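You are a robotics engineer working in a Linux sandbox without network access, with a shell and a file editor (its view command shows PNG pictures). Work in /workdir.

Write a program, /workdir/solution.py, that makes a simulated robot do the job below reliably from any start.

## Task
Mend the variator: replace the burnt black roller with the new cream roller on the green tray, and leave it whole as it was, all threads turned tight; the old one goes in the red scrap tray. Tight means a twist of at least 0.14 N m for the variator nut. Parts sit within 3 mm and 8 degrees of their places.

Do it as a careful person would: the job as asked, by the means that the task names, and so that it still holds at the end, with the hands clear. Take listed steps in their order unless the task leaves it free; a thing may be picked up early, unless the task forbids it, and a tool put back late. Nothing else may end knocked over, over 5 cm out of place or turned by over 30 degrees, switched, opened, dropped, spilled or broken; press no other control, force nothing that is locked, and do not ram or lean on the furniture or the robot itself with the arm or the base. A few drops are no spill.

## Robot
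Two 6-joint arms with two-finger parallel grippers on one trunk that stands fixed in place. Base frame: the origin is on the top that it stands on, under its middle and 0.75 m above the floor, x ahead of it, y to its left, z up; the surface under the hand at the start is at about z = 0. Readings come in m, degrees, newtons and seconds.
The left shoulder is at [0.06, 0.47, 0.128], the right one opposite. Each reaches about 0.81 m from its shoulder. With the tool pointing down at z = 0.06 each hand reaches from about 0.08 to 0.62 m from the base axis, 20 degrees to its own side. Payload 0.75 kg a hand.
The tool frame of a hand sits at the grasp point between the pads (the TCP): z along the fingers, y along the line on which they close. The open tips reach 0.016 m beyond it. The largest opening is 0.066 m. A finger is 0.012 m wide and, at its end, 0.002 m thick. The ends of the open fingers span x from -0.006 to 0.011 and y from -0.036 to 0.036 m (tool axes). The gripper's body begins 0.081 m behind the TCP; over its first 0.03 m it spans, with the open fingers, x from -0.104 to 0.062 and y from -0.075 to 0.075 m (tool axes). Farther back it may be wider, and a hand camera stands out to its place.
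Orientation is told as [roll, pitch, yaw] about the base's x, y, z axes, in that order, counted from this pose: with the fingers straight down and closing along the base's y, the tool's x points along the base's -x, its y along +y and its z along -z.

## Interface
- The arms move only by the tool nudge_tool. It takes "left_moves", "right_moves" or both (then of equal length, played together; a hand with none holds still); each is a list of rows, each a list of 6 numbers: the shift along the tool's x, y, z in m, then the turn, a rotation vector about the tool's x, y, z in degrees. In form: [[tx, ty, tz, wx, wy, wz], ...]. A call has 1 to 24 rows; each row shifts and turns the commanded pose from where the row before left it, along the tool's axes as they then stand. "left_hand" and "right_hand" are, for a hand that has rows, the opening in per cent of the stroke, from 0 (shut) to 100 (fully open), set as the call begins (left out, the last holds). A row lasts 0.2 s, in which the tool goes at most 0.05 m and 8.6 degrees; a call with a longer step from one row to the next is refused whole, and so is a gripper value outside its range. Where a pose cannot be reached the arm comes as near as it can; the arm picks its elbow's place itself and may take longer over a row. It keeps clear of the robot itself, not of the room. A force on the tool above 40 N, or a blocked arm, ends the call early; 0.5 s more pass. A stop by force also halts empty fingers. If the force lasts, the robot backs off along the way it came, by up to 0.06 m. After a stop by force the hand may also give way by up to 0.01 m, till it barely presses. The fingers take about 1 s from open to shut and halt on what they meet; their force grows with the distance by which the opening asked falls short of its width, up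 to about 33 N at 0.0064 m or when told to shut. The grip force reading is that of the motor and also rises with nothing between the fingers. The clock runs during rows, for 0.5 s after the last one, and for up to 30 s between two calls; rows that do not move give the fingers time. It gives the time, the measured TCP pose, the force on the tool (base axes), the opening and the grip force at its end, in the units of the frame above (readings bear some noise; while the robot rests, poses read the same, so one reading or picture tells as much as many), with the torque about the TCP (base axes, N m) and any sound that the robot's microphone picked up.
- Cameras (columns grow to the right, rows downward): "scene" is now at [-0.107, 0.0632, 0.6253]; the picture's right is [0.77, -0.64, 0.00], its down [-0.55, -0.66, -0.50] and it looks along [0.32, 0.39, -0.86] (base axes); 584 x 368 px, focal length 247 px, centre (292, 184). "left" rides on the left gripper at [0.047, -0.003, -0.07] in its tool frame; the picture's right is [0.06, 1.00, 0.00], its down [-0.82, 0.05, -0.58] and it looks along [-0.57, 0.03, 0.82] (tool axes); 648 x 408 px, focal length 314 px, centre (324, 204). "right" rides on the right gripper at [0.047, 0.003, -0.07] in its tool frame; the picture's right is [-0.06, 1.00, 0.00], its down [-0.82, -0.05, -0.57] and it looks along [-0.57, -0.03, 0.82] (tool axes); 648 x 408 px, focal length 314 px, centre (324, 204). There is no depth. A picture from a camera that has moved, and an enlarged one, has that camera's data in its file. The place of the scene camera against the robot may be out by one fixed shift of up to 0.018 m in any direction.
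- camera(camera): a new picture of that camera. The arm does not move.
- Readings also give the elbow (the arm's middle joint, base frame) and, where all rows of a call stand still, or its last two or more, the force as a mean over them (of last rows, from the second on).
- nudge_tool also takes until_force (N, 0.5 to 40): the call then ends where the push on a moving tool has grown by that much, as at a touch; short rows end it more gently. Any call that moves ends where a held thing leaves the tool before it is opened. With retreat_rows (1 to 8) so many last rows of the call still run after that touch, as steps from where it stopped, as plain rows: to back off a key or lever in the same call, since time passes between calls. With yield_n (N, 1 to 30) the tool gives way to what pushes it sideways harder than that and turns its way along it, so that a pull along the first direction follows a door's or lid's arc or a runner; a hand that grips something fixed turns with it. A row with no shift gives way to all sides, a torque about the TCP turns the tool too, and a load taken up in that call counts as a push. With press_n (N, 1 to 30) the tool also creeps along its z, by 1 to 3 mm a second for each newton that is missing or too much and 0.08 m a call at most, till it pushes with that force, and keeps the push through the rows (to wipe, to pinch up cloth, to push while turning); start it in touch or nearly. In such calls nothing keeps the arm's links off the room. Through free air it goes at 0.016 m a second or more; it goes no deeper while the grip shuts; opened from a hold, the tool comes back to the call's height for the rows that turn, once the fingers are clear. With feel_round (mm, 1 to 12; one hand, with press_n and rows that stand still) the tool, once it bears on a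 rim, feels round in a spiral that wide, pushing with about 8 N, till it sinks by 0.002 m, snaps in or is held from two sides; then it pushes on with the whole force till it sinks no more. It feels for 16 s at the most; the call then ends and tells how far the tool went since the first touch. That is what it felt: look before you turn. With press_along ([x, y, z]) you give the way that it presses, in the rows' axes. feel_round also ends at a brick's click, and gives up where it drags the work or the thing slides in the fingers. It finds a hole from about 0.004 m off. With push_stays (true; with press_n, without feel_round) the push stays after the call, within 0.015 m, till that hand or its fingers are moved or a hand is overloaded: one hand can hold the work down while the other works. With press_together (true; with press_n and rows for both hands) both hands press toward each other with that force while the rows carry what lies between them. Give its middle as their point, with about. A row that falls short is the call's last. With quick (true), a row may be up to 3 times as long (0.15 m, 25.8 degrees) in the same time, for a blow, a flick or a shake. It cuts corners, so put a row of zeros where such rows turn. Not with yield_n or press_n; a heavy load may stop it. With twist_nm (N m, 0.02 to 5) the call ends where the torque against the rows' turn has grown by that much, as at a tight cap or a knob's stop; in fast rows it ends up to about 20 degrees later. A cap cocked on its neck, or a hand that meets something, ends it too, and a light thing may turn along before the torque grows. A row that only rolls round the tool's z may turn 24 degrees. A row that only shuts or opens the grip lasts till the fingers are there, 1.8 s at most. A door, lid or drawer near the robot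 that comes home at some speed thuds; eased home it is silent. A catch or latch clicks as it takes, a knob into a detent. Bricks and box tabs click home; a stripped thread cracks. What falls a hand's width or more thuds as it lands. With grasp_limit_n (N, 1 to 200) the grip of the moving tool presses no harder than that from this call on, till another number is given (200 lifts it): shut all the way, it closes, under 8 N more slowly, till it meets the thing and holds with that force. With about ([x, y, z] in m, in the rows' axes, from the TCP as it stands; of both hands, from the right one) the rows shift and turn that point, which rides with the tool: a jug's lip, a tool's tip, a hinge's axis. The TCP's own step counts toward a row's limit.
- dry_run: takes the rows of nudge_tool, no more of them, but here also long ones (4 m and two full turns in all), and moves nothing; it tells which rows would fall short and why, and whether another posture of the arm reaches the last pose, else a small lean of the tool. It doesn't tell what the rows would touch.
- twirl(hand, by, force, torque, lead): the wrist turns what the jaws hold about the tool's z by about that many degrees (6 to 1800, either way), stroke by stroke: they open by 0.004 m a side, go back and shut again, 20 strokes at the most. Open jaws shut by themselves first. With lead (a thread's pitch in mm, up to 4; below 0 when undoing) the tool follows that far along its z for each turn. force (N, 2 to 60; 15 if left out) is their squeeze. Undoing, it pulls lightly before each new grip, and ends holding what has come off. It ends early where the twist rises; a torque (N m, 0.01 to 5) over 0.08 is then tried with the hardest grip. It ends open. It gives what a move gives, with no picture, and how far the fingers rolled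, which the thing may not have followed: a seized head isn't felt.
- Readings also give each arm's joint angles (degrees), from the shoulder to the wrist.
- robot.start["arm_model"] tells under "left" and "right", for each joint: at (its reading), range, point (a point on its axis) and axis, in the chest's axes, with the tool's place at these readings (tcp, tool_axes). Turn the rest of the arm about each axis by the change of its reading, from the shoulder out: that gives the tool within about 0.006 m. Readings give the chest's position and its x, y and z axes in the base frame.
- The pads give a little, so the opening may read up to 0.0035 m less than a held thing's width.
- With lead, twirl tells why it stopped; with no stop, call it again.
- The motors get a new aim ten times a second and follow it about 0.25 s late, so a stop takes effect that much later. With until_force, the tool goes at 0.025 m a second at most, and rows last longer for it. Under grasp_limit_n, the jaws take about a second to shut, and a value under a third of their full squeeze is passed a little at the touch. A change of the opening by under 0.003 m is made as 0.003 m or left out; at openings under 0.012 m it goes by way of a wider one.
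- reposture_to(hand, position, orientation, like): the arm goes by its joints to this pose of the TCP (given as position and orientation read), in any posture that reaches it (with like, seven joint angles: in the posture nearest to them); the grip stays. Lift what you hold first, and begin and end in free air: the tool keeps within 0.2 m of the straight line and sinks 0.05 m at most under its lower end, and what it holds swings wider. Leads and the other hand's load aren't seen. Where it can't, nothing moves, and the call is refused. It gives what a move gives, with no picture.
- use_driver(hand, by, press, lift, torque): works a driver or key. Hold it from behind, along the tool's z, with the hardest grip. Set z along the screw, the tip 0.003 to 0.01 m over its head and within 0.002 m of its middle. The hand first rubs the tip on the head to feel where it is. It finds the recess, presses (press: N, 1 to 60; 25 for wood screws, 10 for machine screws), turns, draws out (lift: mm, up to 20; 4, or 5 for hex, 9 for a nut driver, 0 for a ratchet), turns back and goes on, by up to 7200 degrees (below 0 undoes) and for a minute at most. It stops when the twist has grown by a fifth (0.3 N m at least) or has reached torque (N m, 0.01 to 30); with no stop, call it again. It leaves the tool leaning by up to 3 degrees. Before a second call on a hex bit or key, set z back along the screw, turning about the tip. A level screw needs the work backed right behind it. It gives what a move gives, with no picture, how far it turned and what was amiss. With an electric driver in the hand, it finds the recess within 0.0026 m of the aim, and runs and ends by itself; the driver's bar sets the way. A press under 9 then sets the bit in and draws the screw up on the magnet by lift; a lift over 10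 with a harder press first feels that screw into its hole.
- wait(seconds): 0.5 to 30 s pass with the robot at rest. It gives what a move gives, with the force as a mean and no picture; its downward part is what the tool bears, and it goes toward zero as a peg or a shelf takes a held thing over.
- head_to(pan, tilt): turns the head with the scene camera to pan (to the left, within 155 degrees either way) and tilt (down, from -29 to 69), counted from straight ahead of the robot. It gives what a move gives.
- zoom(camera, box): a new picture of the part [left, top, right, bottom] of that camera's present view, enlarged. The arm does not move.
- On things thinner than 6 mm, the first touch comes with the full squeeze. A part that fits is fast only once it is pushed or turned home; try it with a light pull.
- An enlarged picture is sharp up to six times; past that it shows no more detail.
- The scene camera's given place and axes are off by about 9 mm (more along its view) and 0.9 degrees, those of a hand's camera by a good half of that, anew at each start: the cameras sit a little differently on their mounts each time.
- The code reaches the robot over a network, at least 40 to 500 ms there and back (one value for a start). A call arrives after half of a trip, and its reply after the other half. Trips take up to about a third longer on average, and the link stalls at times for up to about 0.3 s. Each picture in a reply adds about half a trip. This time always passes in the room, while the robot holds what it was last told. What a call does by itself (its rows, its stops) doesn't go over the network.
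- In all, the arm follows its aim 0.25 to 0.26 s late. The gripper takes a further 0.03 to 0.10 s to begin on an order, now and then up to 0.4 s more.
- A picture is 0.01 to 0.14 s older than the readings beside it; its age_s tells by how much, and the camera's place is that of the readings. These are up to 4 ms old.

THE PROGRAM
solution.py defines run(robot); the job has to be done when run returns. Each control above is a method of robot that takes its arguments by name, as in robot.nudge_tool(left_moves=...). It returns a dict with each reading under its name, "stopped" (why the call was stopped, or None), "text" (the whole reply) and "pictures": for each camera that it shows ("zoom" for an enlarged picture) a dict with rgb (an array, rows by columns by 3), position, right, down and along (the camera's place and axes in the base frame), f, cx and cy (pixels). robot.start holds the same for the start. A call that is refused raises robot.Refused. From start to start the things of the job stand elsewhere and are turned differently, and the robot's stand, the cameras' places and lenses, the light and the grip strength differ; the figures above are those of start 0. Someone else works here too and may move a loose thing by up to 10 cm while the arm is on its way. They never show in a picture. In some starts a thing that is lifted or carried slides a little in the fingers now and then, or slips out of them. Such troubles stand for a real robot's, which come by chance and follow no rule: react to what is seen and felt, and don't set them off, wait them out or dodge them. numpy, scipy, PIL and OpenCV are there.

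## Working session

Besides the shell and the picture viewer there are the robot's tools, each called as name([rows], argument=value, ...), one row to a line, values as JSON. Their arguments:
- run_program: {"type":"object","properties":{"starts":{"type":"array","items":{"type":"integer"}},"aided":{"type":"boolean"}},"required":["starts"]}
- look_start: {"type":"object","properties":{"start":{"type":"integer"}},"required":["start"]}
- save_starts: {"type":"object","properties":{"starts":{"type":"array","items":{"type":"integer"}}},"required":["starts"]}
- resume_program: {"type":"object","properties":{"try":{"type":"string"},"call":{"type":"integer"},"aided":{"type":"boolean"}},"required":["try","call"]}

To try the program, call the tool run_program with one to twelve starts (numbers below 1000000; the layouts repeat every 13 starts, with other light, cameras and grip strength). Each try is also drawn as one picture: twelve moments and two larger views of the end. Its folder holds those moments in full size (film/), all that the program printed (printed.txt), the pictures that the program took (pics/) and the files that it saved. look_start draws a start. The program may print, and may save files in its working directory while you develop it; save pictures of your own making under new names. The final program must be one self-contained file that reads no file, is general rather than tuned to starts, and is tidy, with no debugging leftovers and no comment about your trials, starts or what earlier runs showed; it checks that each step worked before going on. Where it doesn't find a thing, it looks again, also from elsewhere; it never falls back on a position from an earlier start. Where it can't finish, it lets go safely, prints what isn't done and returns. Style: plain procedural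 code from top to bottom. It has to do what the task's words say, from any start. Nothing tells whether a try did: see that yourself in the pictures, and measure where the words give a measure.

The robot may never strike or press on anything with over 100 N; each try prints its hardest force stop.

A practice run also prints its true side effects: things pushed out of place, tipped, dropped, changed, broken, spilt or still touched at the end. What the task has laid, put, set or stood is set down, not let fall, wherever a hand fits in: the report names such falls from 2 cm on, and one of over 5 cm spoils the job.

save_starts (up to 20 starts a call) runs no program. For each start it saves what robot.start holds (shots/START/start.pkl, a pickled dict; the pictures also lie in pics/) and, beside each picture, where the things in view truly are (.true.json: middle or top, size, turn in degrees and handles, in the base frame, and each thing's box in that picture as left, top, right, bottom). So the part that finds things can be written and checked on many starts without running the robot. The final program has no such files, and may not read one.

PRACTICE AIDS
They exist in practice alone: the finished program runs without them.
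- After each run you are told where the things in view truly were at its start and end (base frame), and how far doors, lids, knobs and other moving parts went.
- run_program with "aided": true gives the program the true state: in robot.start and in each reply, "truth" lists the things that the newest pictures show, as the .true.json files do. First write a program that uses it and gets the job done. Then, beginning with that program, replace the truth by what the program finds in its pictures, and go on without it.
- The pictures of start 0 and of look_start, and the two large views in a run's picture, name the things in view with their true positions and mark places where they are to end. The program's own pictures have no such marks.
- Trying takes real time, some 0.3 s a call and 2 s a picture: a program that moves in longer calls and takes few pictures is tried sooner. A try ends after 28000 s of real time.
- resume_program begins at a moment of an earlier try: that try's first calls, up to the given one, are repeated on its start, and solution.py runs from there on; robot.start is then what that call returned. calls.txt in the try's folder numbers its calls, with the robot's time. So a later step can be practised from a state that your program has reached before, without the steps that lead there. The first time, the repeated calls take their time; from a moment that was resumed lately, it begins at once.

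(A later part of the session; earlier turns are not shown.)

View /tmp/s.png

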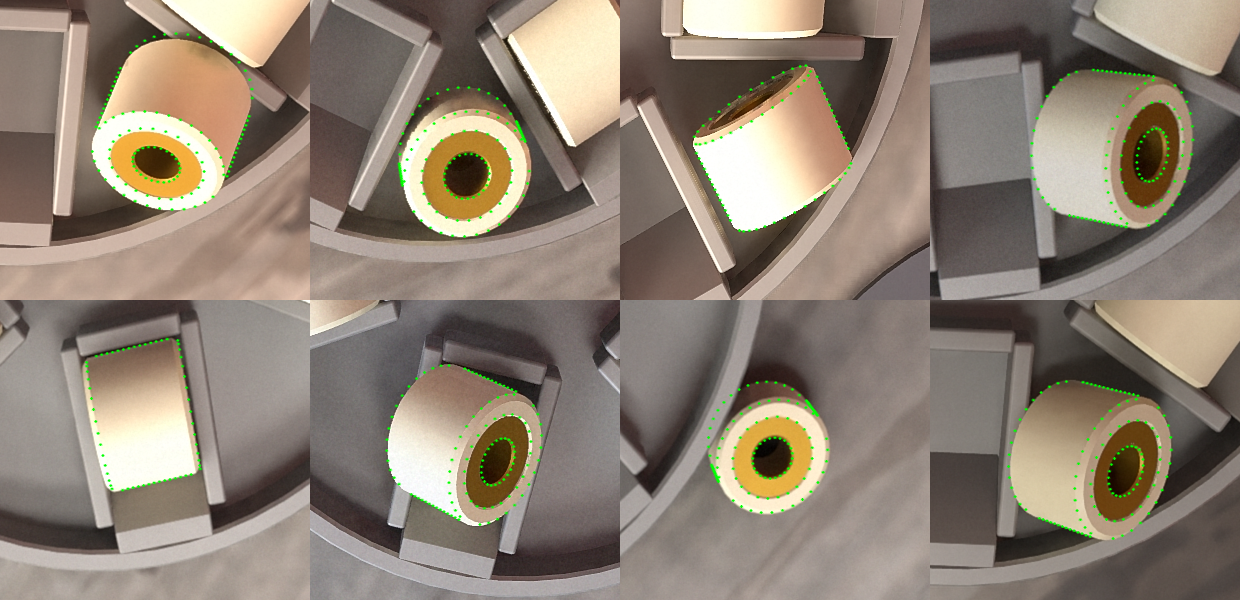

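```bash
cd /workdir; wc -l dev/*.py; cat dev/a_head.py dev/b_geom.py dev/c_arm.py
```

```text
    39 dev/a_head.py
   205 dev/b_geom.py
   287 dev/c_arm.py
   446 dev/core.py
   197 dev/d_shapes.py
    66 dev/dbg.py
     9 dev/drift.py
    30 dev/e1.py
    18 dev/e2.py
    23 dev/e3.py
    26 dev/e4.py
    39 dev/e5.py
    50 dev/e_find.py
   638 dev/f_job.py
    75 dev/h_run.py
     9 dev/i_final.py
    41 dev/kin.py
    42 dev/kin2.py
    34 dev/ld.py
    62 dev/lib0.py
    10 dev/mk.py
    15 dev/mont.py
    39 dev/off.py
    13 dev/stand.py
    11 dev/sub.py
    19 dev/t1.py
    28 dev/t10.py
    27 dev/t11.py
    21 dev/t12.py
    33 dev/t13.py
    16 dev/t14.py
    20 dev/t15.py
    12 dev/t16.py
    24 dev/t17.py
    63 dev/t2.py
    60 dev/t3.py
    14 dev/t4.py
    18 dev/t5.py
    40 dev/t6.py
    19 dev/t7.py
    20 dev/t8.py
    13 dev/t9.py
    14 dev/tro.py
    18 dev/util.py
    82 dev/vis.py
    26 dev/x0.py
    55 dev/x1.py
    29 dev/x10.py
    25 dev/x2.py
    44 dev/x3.py
    27 dev/x4.py
    23 dev/x5.py
    19 dev/x6.py
    29 dev/x7.py
    14 dev/x8.py
    38 dev/x9.py
    22 dev/z_dev.py
  3336 total
"""Mends the variator with the left arm: nut, collar and ramp plate come off, the burnt roller is
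exchanged for the new one, and the stack goes back on and is screwed tight."""
import math

import cv2
import numpy as np
from scipy.spatial.transform import Rotation

# ---------------------------------------------------------------- sizes (m)

SHOULDER = np.array([0.06, 0.47])
POINT_DOWN = np.diag([-1.0, 1.0, -1.0])
UP = np.array([0.0, 0.0, 1.0])
TIP = 0.016                    # fingertips beyond the TCP
PAD = 0.0035                   # middle of the fingertips along the tool's x
STROKE = 0.066
# Corners of a finger's outline in the tool frame, y counted from its inner face.
FINGER = np.array([[0.00854, 0.00016, 0.01599], [-0.00144, -0.00016, 0.01506],
                   [0.01527, 0.01747, -0.02003], [-0.02376, 0.00610, -0.04492]])
TOUCH = 5.0                    # upward force (N) that is more than the joints' friction
CLEAR = 0.135                  # TCP height at which a held part passes over the variator
TIPPING = -50.0                # how far the hand can lean toward its camera just above the bench

SHAFT_TOP, SHOULDER_TOP, PITCH = 0.089, 0.0715, 0.00175
NUT_FREE = 0.0842              # height of the nut's foot at which it leaves the thread
TIGHT = 0.26                   # twist (N m) read at the wrist, friction included
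POCKET_RING, POCKET_FLOOR, WALL_TOP = 0.036, 0.030, 0.040
SEAT = {'plate': 0.050, 'collar': 0.064, 'nut': 0.0735}
TRAY_FLOOR = 0.004
BACK = 0.42                    # x beyond which tall clutter stands on the bench
FRONT = np.array([0.03, 0.19])   # near here the hand has room to lean out toward the bench's front edge
BENCH_MIDDLE, BENCH_REACH = np.array([0.25, 0.25, 0.0]), 0.28     # the part of the bench that is searched

S = {}                         # what is known of the robot and the job during a run


class Trouble(Exception):
    """A step did not work."""

# ---------------------------------------------------------------- geometry

def pose(R=np.eye(3), t=(0, 0, 0)):
    M = np.eye(4)
    M[:3, :3], M[:3, 3] = R, t
    return M


def inverse(M):
    return pose(M[:3, :3].T, -M[:3, :3].T @ M[:3, 3])


def apply(M, P):
    return np.asarray(P) @ M[:3, :3].T + M[:3, 3]


def turn(vector):
    return Rotation.from_rotvec(vector).as_matrix()


def turn_z(degrees):
    return turn([0, 0, math.radians(degrees)])


def turn_y(degrees):
    return turn([0, math.radians(degrees), 0])


def change(x):
    """The pose for a shift x[:3] and a rotation vector x[3:]."""
    return pose(turn(x[3:6]), x[:3])


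def standing(x, y, z=0.0, yaw=0.0):
    return pose(turn_z(yaw), (x, y, z))


def yaw_of(M):
    return math.degrees(math.atan2(M[1, 0], M[0, 0]))


def lean_of(M):
    return math.degrees(math.acos(min(1.0, abs(M[2, 2]))))


def wrap(angle, period=360.0):
    return (angle + period / 2) % period - period / 2


def bearing(p):
    return math.degrees(math.atan2(p[1] - SHOULDER[1], p[0] - SHOULDER[0]))


def between(a, b):
    """The smallest rotation that takes the direction a to b."""
    axis = np.cross(a, b)
    size = np.linalg.norm(axis)
    return turn(axis / (size + 1e-12) * math.atan2(size, np.dot(a, b)))


def ring(radius, z, count, centre=(0, 0), start=0.0, end=360.0):
    """Outline samples, each a point and a tangent."""
    a = np.radians(start + (np.arange(count) + 0.5) / count * (end - start))
    points = np.c_[centre[0] + radius * np.cos(a), centre[1] + radius * np.sin(a), np.full(count, z)]
    return np.stack([points, np.c_[-np.sin(a), np.cos(a), np.zeros(count)]], 1)


def segment(a, b, count, start=0.0, end=1.0):
    a, b = np.array(a, float), np.array(b, float)
    part = start + (np.arange(count)[:, None] + 0.5) / count * (end - start)
    return np.stack([a + part * (b - a), np.tile((b - a) / np.linalg.norm(b - a), (count, 1))], 1)


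def moved(M, outline):
    return np.stack([apply(M, outline[:, 0]), outline[:, 1] @ M[:3, :3].T], 1)


def sixfold(outline):
    return np.concatenate([moved(pose(turn_z(60 * k)), outline) for k in range(6)])


def grid(*axes):
    return np.stack(np.meshgrid(*axes, indexing='ij'), -1).reshape(-1, len(axes))


def span(reach, step):
    return np.arange(-round(reach / step), round(reach / step) + 1) * step


def changes(rows):
    """Poses for rows of x, y, z and yaw in degrees."""
    M = np.tile(np.eye(4), (len(rows), 1, 1))
    M[:, :3, :3] = Rotation.from_euler('z', rows[:, 3:], degrees=True).as_matrix()
    M[:, :3, 3] = rows[:, :3]
    return M


# ---------------------------------------------------------------- outlines in pictures

def pixels(pic, P):
    return pic['f'] * P[..., :2] / np.maximum(P[..., 2:], 1e-3) + (pic['cx'], pic['cy'])


def trace(pic, M, outline):
    """Pixels and pixel normals of an outline at one pose or many poses in the camera frame."""
    R = np.swapaxes(M[..., :3, :3], -1, -2)
    P = outline[:, 0] @ R + M[..., None, :3, 3]
    uv = pixels(pic, P)
    along = pixels(pic, P + 1e-4 * outline[:, 1] @ R) - uv
    along /= np.linalg.norm(along, axis=-1, keepdims=True) + 1e-12
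    return uv, along[..., ::-1] * (1, -1)


def smoothed(pic, blur=0.7):
    if ('smooth', blur) not in pic:
        pic['smooth', blur] = cv2.GaussianBlur(20 * np.sqrt(pic['rgb'].astype(np.float32) + 8), (0, 0), blur)
    return pic['smooth', blur]


def sample(image, uv):
    """An image's values at any array of pixels."""
    count = uv.size // 2
    rows = np.resize((uv - 0.5).astype(np.float32), (count // 512 + 1, 512, 2))
    values = cv2.remap(image, rows, None, cv2.INTER_LINEAR, borderMode=cv2.BORDER_REPLICATE)
    return values.reshape((-1,) + image.shape[2:])[:count].reshape(uv.shape[:-1] + image.shape[2:])


def in_view(pic, uv):
    """Whether pixels lie in the picture and are not covered by the fingers."""
    h, w = pic['rgb'].shape[:2]
    inside = (uv > 3).all(-1) & (uv < (w - 3, h - 3)).all(-1)
    return inside & (sample(pic['covered'], uv) == 0) if 'covered' in pic else inside


def support(pic, poses, outline, blur, straight=0.0):
    """For each pose, how much of the outline lies along edges of the picture (0 to 1).

    straight takes that share off for edges that all run one way, like the gaps between planks."""
    image = smoothed(pic, blur)
    gx, gy = (cv2.Sobel(image, cv2.CV_32F, a, 1 - a) * (0.3 * blur) for a in (1, 0))
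    tensor = np.dstack([(gx * gx - gy * gy).sum(2), 2 * (gx * gy).sum(2), (gx * gx + gy * gy).sum(2)])
    scores = []
    for first in range(0, len(poses), 1000):
        uv, n = trace(pic, poses[first:first + 1000], outline)
        t = sample(tensor, uv)
        way = (n[..., 0] + 1j * n[..., 1]) ** 2
        aligned = t[..., 0] * way.real + t[..., 1] * way.imag
        across, along = (np.sqrt(np.maximum(t[..., 2] + sign * aligned, 0) / 2) for sign in (1, -1))
        edge = np.maximum(across - 1.5 * along, 0)
        seen = in_view(pic, uv)
        votes = edge / (edge + 12) * seen
        scores.append((votes.sum(1) - straight * abs((votes * way).sum(1))) / (seen.sum(1) + 0.15 * len(outline)))
    return np.concatenate(scores)


def best_pose(pic, M, outline, rows, blur):
    """The best supported of the poses that rows of x, y, z and yaw make of M."""
    poses = M @ changes(rows)
    return poses[support(pic, poses, outline, blur).argmax()]


def edges_near(pic, uv, normal, reach):
    """The likeliest edge along each normal, and a weight for it."""
    s = np.arange(-reach - 1.5, reach + 1.51, 0.5)
    line = uv[:, None] + s[:, None] * normal[:, None]
    side = normal[:, None, ::-1] * (1, -1)
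    profile = sum(sample(smoothed(pic), line + k * side) for k in (-1.5, 0, 1.5)) / 3
    slope, s = np.linalg.norm(profile[:, 2:] - profile[:, :-2], axis=2), s[2:-2]
    mid = slope[:, 1:-1]
    merit = (mid >= slope[:, :-2]) & (mid > slope[:, 2:])
    merit = merit * np.minimum(mid, 14 + 0.1 * mid) * np.exp(-(s / reach) ** 2)
    k, i = merit.argmax(1), np.arange(len(uv))
    a, b, c = slope[i, k], slope[i, k + 1], slope[i, k + 2]
    offset = s[k] + np.clip(0.25 * (a - c) / np.minimum(a - 2 * b + c, -1e-6), -0.5, 0.5)
    weight = np.clip((b - 2.5) / 6, 0, 1) * (merit.max(1) > 0) * in_view(pic, uv)
    return uv + offset[:, None] * normal, weight


def refine(views, M, freedom, reaches, pivot=(0, 0, 0)):
    """Fits a pose (in the camera frame) to the edges of views, each a picture and an outline.

    freedom tells how far each shift (m) and turn (degrees) about the pivot may be off.
    Returns the pose and the share of the visible outline that lies on an edge."""
    freedom = np.r_[freedom[:3], np.radians(freedom[3:])]
    before, after, x = M @ pose(t=pivot), pose(t=-np.array(pivot)), np.zeros(6)
    for reach in reaches:
        found, seen = [], 0
        for pic, outline in views:
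            uv, normal = trace(pic, M, outline)
            found.append((pic, outline[:, 0], normal, *edges_near(pic, uv, normal, reach)))
            seen += in_view(pic, uv).sum()

        def misses(x):
            fit = before @ change(x * freedom) @ after
            return np.concatenate([((pixels(pic, apply(fit, P)) - q) * n).sum(1) for pic, P, n, q, _ in found])

        weight, width = np.concatenate([f[4] for f in found]), max(0.5, reach / 4)
        for _ in range(5):
            miss = misses(x)
            slopes = np.stack([(misses(x + d) - miss) * 100 for d in np.eye(6) / 100], 1)
            w = weight / (1 + (miss / width) ** 2) / (3 * width) ** 2
            x = x - np.linalg.solve(slopes.T @ (slopes * w[:, None]) + np.eye(6), slopes.T @ (miss * w) + x)
        M = before @ change(x * freedom) @ after
    return M, float((weight * (np.abs(misses(x)) < 0.9)).sum() / (seen + 10))

# ---------------------------------------------------------------- the arm

def note(reply):
    S['reply'] = reply
    R = Rotation.from_euler('xyz', reply['left_orientation'], degrees=True).as_matrix() @ POINT_DOWN
    S['read'], S['width'] = pose(R, reply['left_position']), reply['left_gripper_width']
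    return reply


def lean_error(p):
    """The rotation from the read to the true hand; it swings round with the shoulder."""
    return turn_z(bearing(p)) @ S['error'] @ turn_z(-bearing(p))


def corrected(read):
    return pose(lean_error(read[:3, 3]) @ read[:3, :3], read[:3, 3] + S['rise'] * UP)


def hand():
    return corrected(S['read'])


def here():
    return hand()[:3, 3]


def hand_yaw():
    return yaw_of(hand() @ pose(POINT_DOWN))


def attitude(yaw, pitch):
    """The hand's rotation. A pitch below zero leans it toward its camera."""
    return turn_z(yaw) @ turn_y(pitch) @ POINT_DOWN


def command(p, yaw, pitch):
    """The pose to command for the hand to be at a true place and attitude."""
    return pose(lean_error(p).T @ attitude(yaw, pitch), p - S['rise'] * UP)


def play(poses, **options):
    """Sends the hand through commanded poses; False if the robot stopped on the way."""
    for first in range(0, len(poses), 24):
        rows, path = [], [S['aim']] + poses[first:first + 24]
        for a, b in zip(path, path[1:]):
            step = inverse(a) @ b
            rows.append([*step[:3, 3].tolist(), *Rotation.from_matrix(step[:3, :3]).as_rotvec(True).tolist()])
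        S['aim'] = path[-1]
        reply = note(S['robot'].nudge_tool(left_moves=rows, **options))
        if reply['stopped'] or 'out of reach' in reply['text']:
            log(S['reply'])  #D
            return False
    return True


def command_afresh():
    """Gives the command as an absolute pose, since a stop shifts it by an unknown amount."""
    S['aim'] = command(S['goal'], S['yaw'], S['pitch'])
    angles = Rotation.from_matrix(S['aim'][:3, :3] @ POINT_DOWN).as_euler('xyz', degrees=True)
    note(S['robot'].reposture_to(hand='left', position=S['aim'][:3, 3].tolist(), orientation=angles.tolist(),
                                 like=S['reply']['left_joint angles']))
    say('  AFRESH')  #D


def move(p=None, yaw=None, pitch=None, step=0.03, spin=8.0, rest=0, opening=None, heights=None, **options):
    """Moves the command along a straight line, or over it at the heights that a function gives; False if stopped.

    The yaw counts on past a full turn."""
    old, height = np.r_[S['goal'], S['yaw'], S['pitch']], here()[2]
    new = np.r_[old[:3] if p is None else p, old[3] if yaw is None else yaw, old[4] if pitch is None else pitch]
    if opening is not None:
        options['left_hand'] = float(np.clip(100 * opening / STROKE, 0, 100))
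    way = np.linspace(old, new, 100)
    if heights:
        way[1:-1, 2] = [heights(point[:3]) for point in way[1:-1]]
    pieces = np.diff(way, axis=0)
    rows = np.maximum(np.linalg.norm(pieces[:, :3], axis=1) / step, np.linalg.norm(pieces[:, 3:], axis=1) / spin)
    rows = np.r_[0, np.cumsum(rows)]
    marks = np.linspace(0, rows[-1], max(1, math.ceil(rows[-1] - 1e-6)) + 1)
    way = np.stack([np.interp(marks, rows, column) for column in way.T], 1)
    poses = [command(point[:3], *point[3:]) for point in way]
    behind = Rotation.from_matrix(S['aim'][:3, :3].T @ poses[0][:3, :3]).magnitude() > 0.002
    done = play(poses[0 if behind or spin > 8 else 1:] + poses[-1:] * rest, **options)
    if done:
        S['goal'], S['yaw'], S['pitch'] = new[:3], new[3], new[4]
    else:
        halfway = (old[3] + new[3]) / 2
        S['goal'], S['yaw'] = here(), halfway + wrap(hand_yaw() - halfway)
        S['pitch'] = np.clip(math.degrees(math.asin(hand()[2, 0])), *sorted((old[4], new[4])))
        command_afresh()
    if abs(new[2] - old[2]) > 1e-6:
        S['sinking'] = done and not heights and here()[2] < height - 0.0005
    log(S['reply'])  #D
    check_hold()
    return done


def lose(name, last_pose):
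    S['lost'][name] = last_pose
    S['loose'].pop(name, None)


def check_hold():
    name = S['held']
    if name and S['width'] < shape_of(name)['width'] - 0.006:
        S['held'] = None
        lose(name, held_pose())
        raise Trouble(f'the {name} slipped out of the fingers')


def roll(yaw, spin=22.0, **options):
    return move(yaw=yaw, spin=spin, **options)


def wrist_yaw(p, yaw, period=360.0, near=None):
    """Of the yaws that are alike, the one that the wrist can take at p and that is nearest to another."""
    near = S['yaw'] + bearing(p) - bearing(here()) if near is None else near
    choices = bearing(p) + wrap(yaw - bearing(p), period) + period * np.arange(-6, 7)
    choices = choices[np.abs(choices - bearing(p)) <= max(160, period / 2)]
    return choices[np.abs(choices - near).argmin()]


def roomy_yaw(p):
    """The yaw at p that keeps the gripper's bulky side off the arm's foot and the clutter at the back."""
    return bearing(p) + (0 if p[0] < BACK - 0.11 else np.clip(wrap(180 - bearing(p)), -160, 160))


def travel(p, yaw=None, opening=None):
    """Goes to p at a height that clears the variator."""
    p, start = np.array(p, float), S['goal']
    yaw = S['yaw'] + bearing(p) - bearing(start) if yaw is None else yaw
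    swing = yaw - S['yaw'] - bearing(p) + bearing(start)
    height, done = max(p[2], CLEAR), True
    if np.linalg.norm(p[:2] - start[:2]) > 0.012 or abs(swing) > 20:
        if start[2] < CLEAR - 0.003:
            done = move((*start[:2], CLEAR))
        if abs(swing) > 80:
            done = done and roll(S['yaw'] + swing - math.copysign(30, swing))
        if height > p[2]:
            done = done and move((*p[:2], height), yaw, opening=opening)
    if not (done and move(p, yaw, opening=opening)):
        raise Trouble('the arm was stopped on its way')


def headroom(p):
    """The TCP height at which the held part clears the shaft, the pulley or what lies on the bench at p."""
    gap = np.linalg.norm(p[:2] - S['variator'][:2, 3]) - (0.056 if S['held'] == 'plate' else 0.01)
    height = np.interp(gap, [0.02, 0.026, 0.08, 0.095], [0.128, 0.09, 0.09, 0.06])
    return height + max(shape_of(S['held'])['tips'] - 0.0125, 0)


def carry(p, yaw):
    """Takes the held part to above p, no higher than need be, so that it cannot fall far."""
    sag = np.clip(S['goal'][2] - here()[2], 0.007, 0.02)
    if not move((*p[:2], headroom(p) + sag), yaw, step=0.02, heights=lambda point: headroom(point) + sag):
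        raise Trouble('the arm was stopped on its way')


def upward_force():
    return S['reply']['left_wrist_force'][2]


def descend(p, steer=True, stride=0.02, touch=TOUCH):
    """Comes down to the height of p in ever shorter steps; False if the hand meets something before.

    The joints have play, so the hand is steered toward p only while it keeps sinking."""
    for _ in range(60):
        miss = p - here()
        if miss[2] > -0.0006:
            return True
        down = min(stride, max(-0.5 * miss[2], min(-miss[2], 0.002)))
        aside = np.clip(0.65 * miss[:2], -0.4 * down, 0.4 * down) * (steer and S['sinking'])
        top = S['goal'][2] if S['sinking'] else min(S['goal'][2], here()[2] + 0.001)
        goal = (*(S['goal'][:2] + aside), top - down)
        guard = dict(until_force=12) if down > 0.004 else {}
        if not move(goal, step=0.005, **guard) or upward_force() > touch:
            return False
        if S['goal'][2] < here()[2] - 0.025:
            break
    S['goal'] = here()
    command_afresh()
    raise Trouble('the hand does not get down there')


def touch_down(depth, stride=0.0015):
    """Goes on straight down by depth at the most; whether the hand met something."""
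    return not descend(here() - depth * UP, False, stride, np.clip(upward_force() + 3, 3, TOUCH))


def go_up(by, force=18):
    return move((*S['goal'][:2], here()[2] + by + 0.006), step=0.005, until_force=force)


def feel_in():
    """Circles under a light push until the held part drops past the edge that it rests on."""
    note(S['robot'].nudge_tool(left_moves=[[0.0] * 6] * 2, press_n=4, feel_round=2.5))
    log(S['reply'])  #D
    S['goal'] = here()
    command_afresh()
    check_hold()


def shut():
    move(opening=0, rest=4)
    return S['width']


def release(by=0.012):
    S['held'] = None
    move(opening=S['width'] + by, rest=3)


# ---------------------------------------------------------------- the hand camera

NOMINAL_MOUNT = pose(turn([-0.49031, -0.46187, 1.45964]), (0.04732, -0.00287, -0.06993))


def given_camera(pic):
    axes = np.stack([pic['right'], pic['down'], pic['along']], 1)
    return pose(Rotation.from_matrix(axes).as_matrix(), pic['position'])


def finger_corners(width, side):
    return (FINGER + (0, width / 2, 0)) * (1, side, 1)


def finger_outline(width):
    parts = []
    for side in (-1, 1):
        near, far, back, inner = finger_corners(width, side)
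        parts += [segment(near, back, 24, 0.03), segment(near, far, 8, 0.2, 0.9), segment(far, inner, 30, 0.03)]
    return np.concatenate(parts)


def cover_fingers(pic):
    covered = np.zeros(pic['rgb'].shape[:2], np.uint8)
    for side in (-1, 1):
        near, far, back, inner = pixels(pic, apply(inverse(S['mount']), finger_corners(pic['width'], side)))
        shape = [near, far, far + 3 * (inner - far), near + 4 * (back - near)]
        cv2.fillPoly(covered, [np.round(shape).astype(np.int32)], 255)
    pic['covered'] = cv2.dilate(covered, np.ones((5, 5), np.uint8))


def photo(centre=None, radius=None):
    """A picture of the hand camera; with a centre and radius in the base frame, enlarged to show that."""
    if centre is None:
        pic = dict(S['robot'].camera(camera='left')['pictures']['left'])
    else:
        w, h = S['lens']['size']
        P = apply(inverse(hand() @ S['mount']), centre)
        size = np.array([w, h]) * np.clip(2 * radius * S['lens']['f'] / max(P[2], 0.02) / h, 0.25, 1)
        corner = np.clip(pixels(S['lens'], P) - size / 2, 0, (w, h) - size)
        box = [int(round(v)) for v in (*corner, *(corner + size))]
        pic = dict(S['robot'].zoom(camera='left', box=box)['pictures']['zoom'])
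    pic['read'], pic['width'] = given_camera(pic) @ inverse(NOMINAL_MOUNT), S['width']
    cover_fingers(pic)
    keep(pic)  #D
    return pic


def camera_of(pic):
    return corrected(pic['read']) @ S['mount']


def fit_mount(pics):
    """Finds where the camera sits on the gripper from the fingers' outlines."""
    views = [({k: v for k, v in pic.items() if k != 'covered'}, finger_outline(pic['width'])) for pic in pics]
    poses = inverse(NOMINAL_MOUNT) @ changes(grid(*[span(0.011, 0.001)] * 3, [0]))
    score = sum(support(pic, poses, outline[::3], 2.0) for pic, outline in views)
    fits = []
    for _ in range(4):
        start = poses[score.argmax()]
        score[np.linalg.norm(poses[:, :3, 3] - start[:3, 3], axis=1) < 0.003] = 0
        fits.append(refine(views, start, [0.003] * 3 + [0.7] * 3, (5, 4, 3, 2, 2)))
    M, quality = max(fits, key=lambda fit: fit[1])
    return inverse(M), quality


def level_by(pic, M):
    """Corrects the hand's lean and height by a thing seen at M whose frame stands upright on the bench."""
    seen = camera_of(pic) @ M
    swing = turn_z(bearing(pic['read'][:3, 3]))
    S['error'] = swing.T @ between(seen[:3, 2], UP) @ swing @ S['error']
    shift = -(camera_of(pic) @ M)[2, 3]
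    S['rise'] += shift
    S['goal'] = S['goal'] + shift * UP
```

```bash
cd /workdir; cat dev/d_shapes.py dev/e_find.py
```

```text
# ---------------------------------------------------------------- the parts' outlines
# Each is given in the part's own frame (origin at its foot, z up) for an eye at a place in that frame.

def flank(radius, low, high, eye, count=24):
    """The sides of an upright cylinder and the near half of its foot."""
    if math.hypot(eye[0], eye[1]) < 1.1 * radius:
        return np.zeros((0, 2, 3))
    facing = math.degrees(math.atan2(eye[1], eye[0]))
    half = math.degrees(math.acos(radius / math.hypot(eye[0], eye[1])))
    ends = [turn_z(facing + side * half)[:2, 0] * radius for side in (-1, 1)]
    return np.concatenate([ring(radius, low, count // 2, start=facing - half, end=facing + half)] +
                          [segment((*end, low), (*end, high), count // 6, 0.1, 0.9) for end in ends])


def unhidden(outline, eye, solid):
    """The part of an outline from which the way to the eye is not blocked by a solid."""
    way = eye - outline[:, 0]
    way /= np.linalg.norm(way, axis=1, keepdims=True)
    return outline[~solid(outline[:, None, 0] + way[:, None] * np.arange(0.003, 0.08, 0.002)[:, None]).any(1)]


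def nut_top():
    """The hexagon and the bore, at the size that they appear to have in this run's pictures."""
    size = np.median(S['nut sizes'])
    flat = segment((0.011 * size, -0.00635, 0.013), (0.011 * size, 0.00635, 0.013), 8, 0.1, 0.9)
    return np.concatenate([sixfold(flat), ring(0.0064 * size, 0.013, 24)])


def nut_outline(eye):
    return np.concatenate([nut_top(), flank(0.0135, 0.001, 0.002, eye)[:12]])


def collar_outline(eye):
    rings = [ring(0.012, 0.009, 40), ring(0.0097, 0.009, 28), ring(0.0088, 0.008, 28)]
    return np.concatenate(rings + [flank(0.0125, 0.0007, 0.0083, eye)])


def plate_outline(eye, rim=66):
    holes = sixfold(ring(0.00475, 0.002, 16, turn_z(30)[:2, 0] * 0.038))
    return np.concatenate([ring(0.054, 0.002, rim), holes])


def cylinder(radius, length, middle, eye, face=()):
    """A cylinder about the z of the pose middle; face gives the radii of rings on its ends."""
    x, y, z = apply(inverse(middle), eye)
    facing, half = math.degrees(math.atan2(y, x)), math.degrees(math.acos(min(1.0, radius / math.hypot(x, y))))
    sides = [turn_z(facing + side * half)[:2, 0] * radius for side in (-1, 1) if half > 45]
    parts = [segment((*side, -0.4 * length), (*side, 0.4 * length), 14) for side in sides]
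    for end in (-1, 1):
        rim = (radius - 0.0003, end * (length / 2 - 0.0004))
        if sides or end * z > 0:
            parts.append(ring(*rim, 16, start=facing - min(80, half + 5), end=facing + min(80, half + 5)))
        if end * z > 0.02:
            parts.append(ring(*rim, 14, start=facing + 100, end=facing + 260))
            parts += [ring(r, end * length / 2, 24) for r in face]
    return moved(middle, np.concatenate(parts))


def roller_outline(eye):
    return cylinder(0.01, 0.015, pose(turn([-math.pi / 2, 0, 0]), 0.01 * UP), eye)


def leaning_roller(angle, **shape):
    """The shape of a roller whose axis leans from the vertical toward -x."""
    rise = 0.01 * math.sin(math.radians(angle)) + 0.0075 * math.cos(math.radians(angle))
    middle = pose(turn_y(-angle), rise * UP)
    return dict(shape, outline=lambda eye: cylinder(0.01, 0.015, middle, eye, (0.007, 0.0035)), radius=0.014,
                middle=rise, width=0.02, tips=rise - 0.0025, skin=apply(middle, ring(0.0082, 0.0075, 24)[:, 0]))


def collar_on_edge_outline(eye):
    return cylinder(0.0125, 0.009, pose(turn_y(90), 0.0125 * UP), eye)


def upturned_nut_outline(eye):
    return np.concatenate([ring(0.0132, 0.013, 72), ring(0.0067, 0.013, 36)])


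def in_nut(P):
    r, z = np.hypot(P[..., 0], P[..., 1]), P[..., 2]
    return (z > 0) & (z < 0.013) & (r < np.where(z < 0.0025, 0.0135, 0.0115))


def nut_on_side_outline(eye):
    """It rests on its flange and a flat, with its top toward x."""
    lying = pose(turn_y(103), (-0.0063, 0, 0.0136))
    corner = segment((0.011, 0.00635, 0.003), (0.011, 0.00635, 0.012), 6)
    outline = np.concatenate([nut_top()[:48], sixfold(corner), ring(0.0133, 0.0, 40), ring(0.0134, 0.0015, 40)])
    return moved(lying, unhidden(outline, apply(inverse(lying), eye), in_nut))


def leaning_plate(angle):
    """The shape of the plate when one side of it is propped up; it faces toward x."""
    rise = 0.054 * math.sin(math.radians(angle))
    rings = np.concatenate([ring(0.054, 0.002, 90), ring(0.0135, 0.014, 30), ring(0.0097, 0.014, 24)])
    outline = moved(pose(turn_y(angle), (-rise / 6, 0, rise)), rings)
    return dict(outline=lambda eye: outline, radius=0.05, middle=rise + 0.009, period=360, width=0.028,
                tips=rise + 0.0055, ahead=PAD, tilt=angle, lean=4.0)


def in_shaft(P):
    r, z = np.hypot(P[..., 0], P[..., 1]), P[..., 2]
    return (r < 0.0065) & (z < SHAFT_TOP) | (r < 0.009) & (z < 0.072)


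def in_open_pulley(P):
    r, z = np.hypot(P[..., 0], P[..., 1]), P[..., 2]
    a = np.radians(wrap(np.degrees(np.arctan2(P[..., 1], P[..., 0])), 60))
    rollers = (np.hypot(r * np.cos(a) - POCKET_RING, z - 0.04) < 0.0105) & (np.abs(r * np.sin(a)) < 0.008)
    return rollers | in_shaft(P) | (r < 0.0125) & (z < 0.047)


def shaft_tip():
    return ring(0.005, SHAFT_TOP, 32)


def open_outline(eye):
    """The variator without its plate: rim, pockets, boss and shaft."""
    pocket = [segment((0.0225, -0.008, 0.04), (0.0225, 0.008, 0.04), 6, 0.1, 0.9)]
    for y in (-0.0108, 0.0108):
        pocket += [segment((0.024, y, 0.04), (0.0516, y, 0.04), 10, 0.1, 0.9)]
    parts = [sixfold(np.concatenate(pocket)), ring(0.056, 0.041, 70), ring(0.0596, 0.041, 90), ring(0.0125, 0.0467, 24)]
    return np.concatenate([unhidden(np.concatenate(parts), eye, in_open_pulley), shaft_tip()])


def closed_outline(eye):
    """The variator with its plate on."""
    return unhidden(moved(pose(t=SEAT['plate'] * UP), plate_outline(eye, 120)), eye, in_shaft)


# radius and middle: the ball that holds the outline; period: the turn after which the part looks the same;
# width, tips, ahead: how it is gripped (the fingertips' height over its foot, its axis along the tool's x);
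# skin: points that show its colour; tilt: how far a part that has fallen over is to be tipped back.
SHAPES = {
    'open': dict(outline=open_outline, radius=0.05, middle=0.045, period=60),
    'closed': dict(outline=closed_outline, radius=0.046, middle=0.052, period=60),
    'nut': dict(outline=nut_outline, radius=0.016, middle=0.008, period=60, width=0.022, tips=0.0056, ahead=0.0),
    'collar': dict(outline=collar_outline, radius=0.015, middle=0.005, period=0, width=0.025, tips=0.003, ahead=PAD,
                   skin=ring(0.0108, 0.009, 24)[:, 0]),
    'plate': dict(outline=plate_outline, radius=0.046, middle=0.002, period=60, width=0.028, tips=0.005, ahead=PAD,
                  lean=2.0),
    'roller': dict(outline=roller_outline, radius=0.014, middle=0.01, period=180, width=0.015, tips=0.0125, ahead=PAD,
                   skin=grid(span(0.004, 0.002), span(0.004, 0.002), [0.0195])),
    'nut upside down': dict(outline=upturned_nut_outline, radius=0.016, middle=0.01, period=0, width=0.026,
                            tips=0.005, ahead=0.0, tilt=80),
    'nut on its side': dict(outline=nut_on_side_outline, radius=0.016, middle=0.013, period=360, width=0.026,
                            tips=0.009, ahead=PAD, tilt=60),
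    'collar on edge': dict(outline=collar_on_edge_outline, radius=0.015, middle=0.0125, period=180, width=0.025,
                           tips=0.009, ahead=PAD, tilt=50, skin=grid(span(0.003, 0.001), span(0.004, 0.002), [0.024])),
    'roller on end': leaning_roller(0, period=0, ahead=0.002, tilt=80),
    'roller aslant': leaning_roller(45, period=360, ahead=PAD, tilt=45, lean=8.0),
    'plate askew': leaning_plate(8), 'plate aslant': leaning_plate(16), 'plate steep': leaning_plate(25),
}


def kind(name):
    return name.split()[-1]


def shape_of(name):
    """The shape of a part as it lies at present."""
    return SHAPES[S['lies'].get(name, kind(name))]


def fit(pic, name, guess, reach, rise=0.002, swing=30, lean=1.0):
    """A part's pose in the camera frame and the fit's quality. The guess (base frame) may be off by reach
    sideways, by rise in height, by swing degrees in yaw and by lean degrees."""
    shape, M = shape_of(name), inverse(camera_of(pic)) @ guess
    swing, lean = min(swing, shape['period'] / 2), max(lean, shape.get('lean', 0))
    outline = shape['outline'](inverse(M)[:3, 3])
    scale = pic['f'] / np.linalg.norm(apply(M, shape['middle'] * UP))
    step = max(4 / scale, reach / 10)
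    poses = M @ changes(grid(span(reach, step), span(reach, step), span(rise, 2 * step),
                             span(swing, math.degrees(1.5 * step / shape['radius']))))
    score = support(pic, poses, outline[::max(1, len(outline) // 60)], step * scale * 0.6)
    starts, fits = [M], []
    for _ in range(4):
        starts.append(poses[score.argmax()])
        score[np.linalg.norm(poses[:, :3, 3] - starts[-1][:3, 3], axis=1) < 2.5 * step] = 0
    for M in starts:
        freedom = [2 * step, 2 * step, max(rise, 0.001), lean, lean, 4 if shape['period'] else 0.01]
        fits.append(refine([(pic, shape['outline'](inverse(M)[:3, 3]))], M, freedom,
                           (max(7, 1.5 * step * scale), 6, 4, 3, 2, 2), shape['middle'] * UP))
    M, quality = max(fits, key=lambda found: found[1])
    fitted(pic, name, M, quality, guess)  #D
    return M, quality


def upright(name, M):
    """A part's pose, set level about its middle."""
    middle = shape_of(name)['middle'] * UP
    return standing(*(apply(M, middle) - middle), yaw_of(M))


def picture_of(name, guess, reach):
    return photo(apply(guess, shape_of(name)['middle'] * UP), shape_of(name)['radius'] + reach)


# ---------------------------------------------------------------- finding by colour

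def tint(colours, channel):
    """How far red (0), green (1) or blue (2) stands out from the other two."""
    colours = colours.astype(np.float32)
    return (colours[..., channel] - np.delete(colours, channel, -1).max(-1)) / (colours.max(-1) + 20)


def is_tray(colours, colour):
    return tint(colours, 0) > 0.36 if colour == 'red' else tint(colours, 1) > 0.1


def from_above(pic, camera, centre, reach, step):
    """A square of the bench: its points, their colours, and whether they are in view."""
    axis = span(reach, step)
    points = (centre + grid(axis, axis, [0])).reshape(len(axis), len(axis), 3)
    uv = pixels(pic, apply(inverse(camera), points))
    return points, sample(pic['rgb'], uv), in_view(pic, uv)


def find_tray(pic, camera, colour, centre, reach):
    """The pose of the red or the green tray within reach of a place, or None."""
    points, colours, seen = from_above(pic, camera, np.array([*centre[:2], 0.012]), reach + 0.07, 0.002)
    votes = (np.where(is_tray(colours, colour), 1, -1) * seen).astype(np.float32)
    patch, best, tray = grid(span(0.07, 0.002), span(0.07, 0.002), [0]), 0.0, None
    for yaw in range(0, 90, 10):
        size = np.abs(patch @ turn_z(yaw)).max(1).reshape(71, 71)
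        kernel = np.select([size < 0.040, size < 0.052], [1.0, -1.0])
        score = cv2.filter2D(votes, -1, kernel / np.abs(kernel).sum(), borderType=cv2.BORDER_CONSTANT)
        if score.max() > best:
            best, tray = score.max(), standing(*points.reshape(-1, 3)[score.argmax(), :2], TRAY_FLOOR, yaw)
    say('  TRAY', colour, '%.2f' % best, tray is not None and mm(tray[:3, 3])); S['score'] = best  #D
    return tray if best > 0.28 else None


def find_stand(pic, camera, yaw):
    """Where the variator stands, told by the near side of its blue foot, or None."""
    spots = grid(span(BENCH_REACH, 0.003), span(BENCH_REACH, 0.003), [0]) + BENCH_MIDDLE
    facing = np.degrees(np.arctan2(camera[1, 3] - spots[:, 1], camera[0, 3] - spots[:, 0]))
    poses = inverse(camera) @ changes(np.c_[spots, facing])

    def blue(radius, z):
        arc = ring(radius, z, 16, start=-70, end=70)[:, 0]
        uv = pixels(pic, arc @ np.swapaxes(poses[:, :3, :3], 1, 2) + poses[:, None, :3, 3])
        return np.clip(tint(sample(pic['rgb'], uv), 2), 0, 0.2).mean(1)

    score = blue(0.059, 0.013) - blue(0.07, 0.0)
    say('  STAND %.2f' % score.max(), mm(spots[score.argmax()])); S['score'] = score; S['spots'] = spots  #D
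    return standing(*spots[score.argmax()], yaw) if score.max() > 0.065 else None
```

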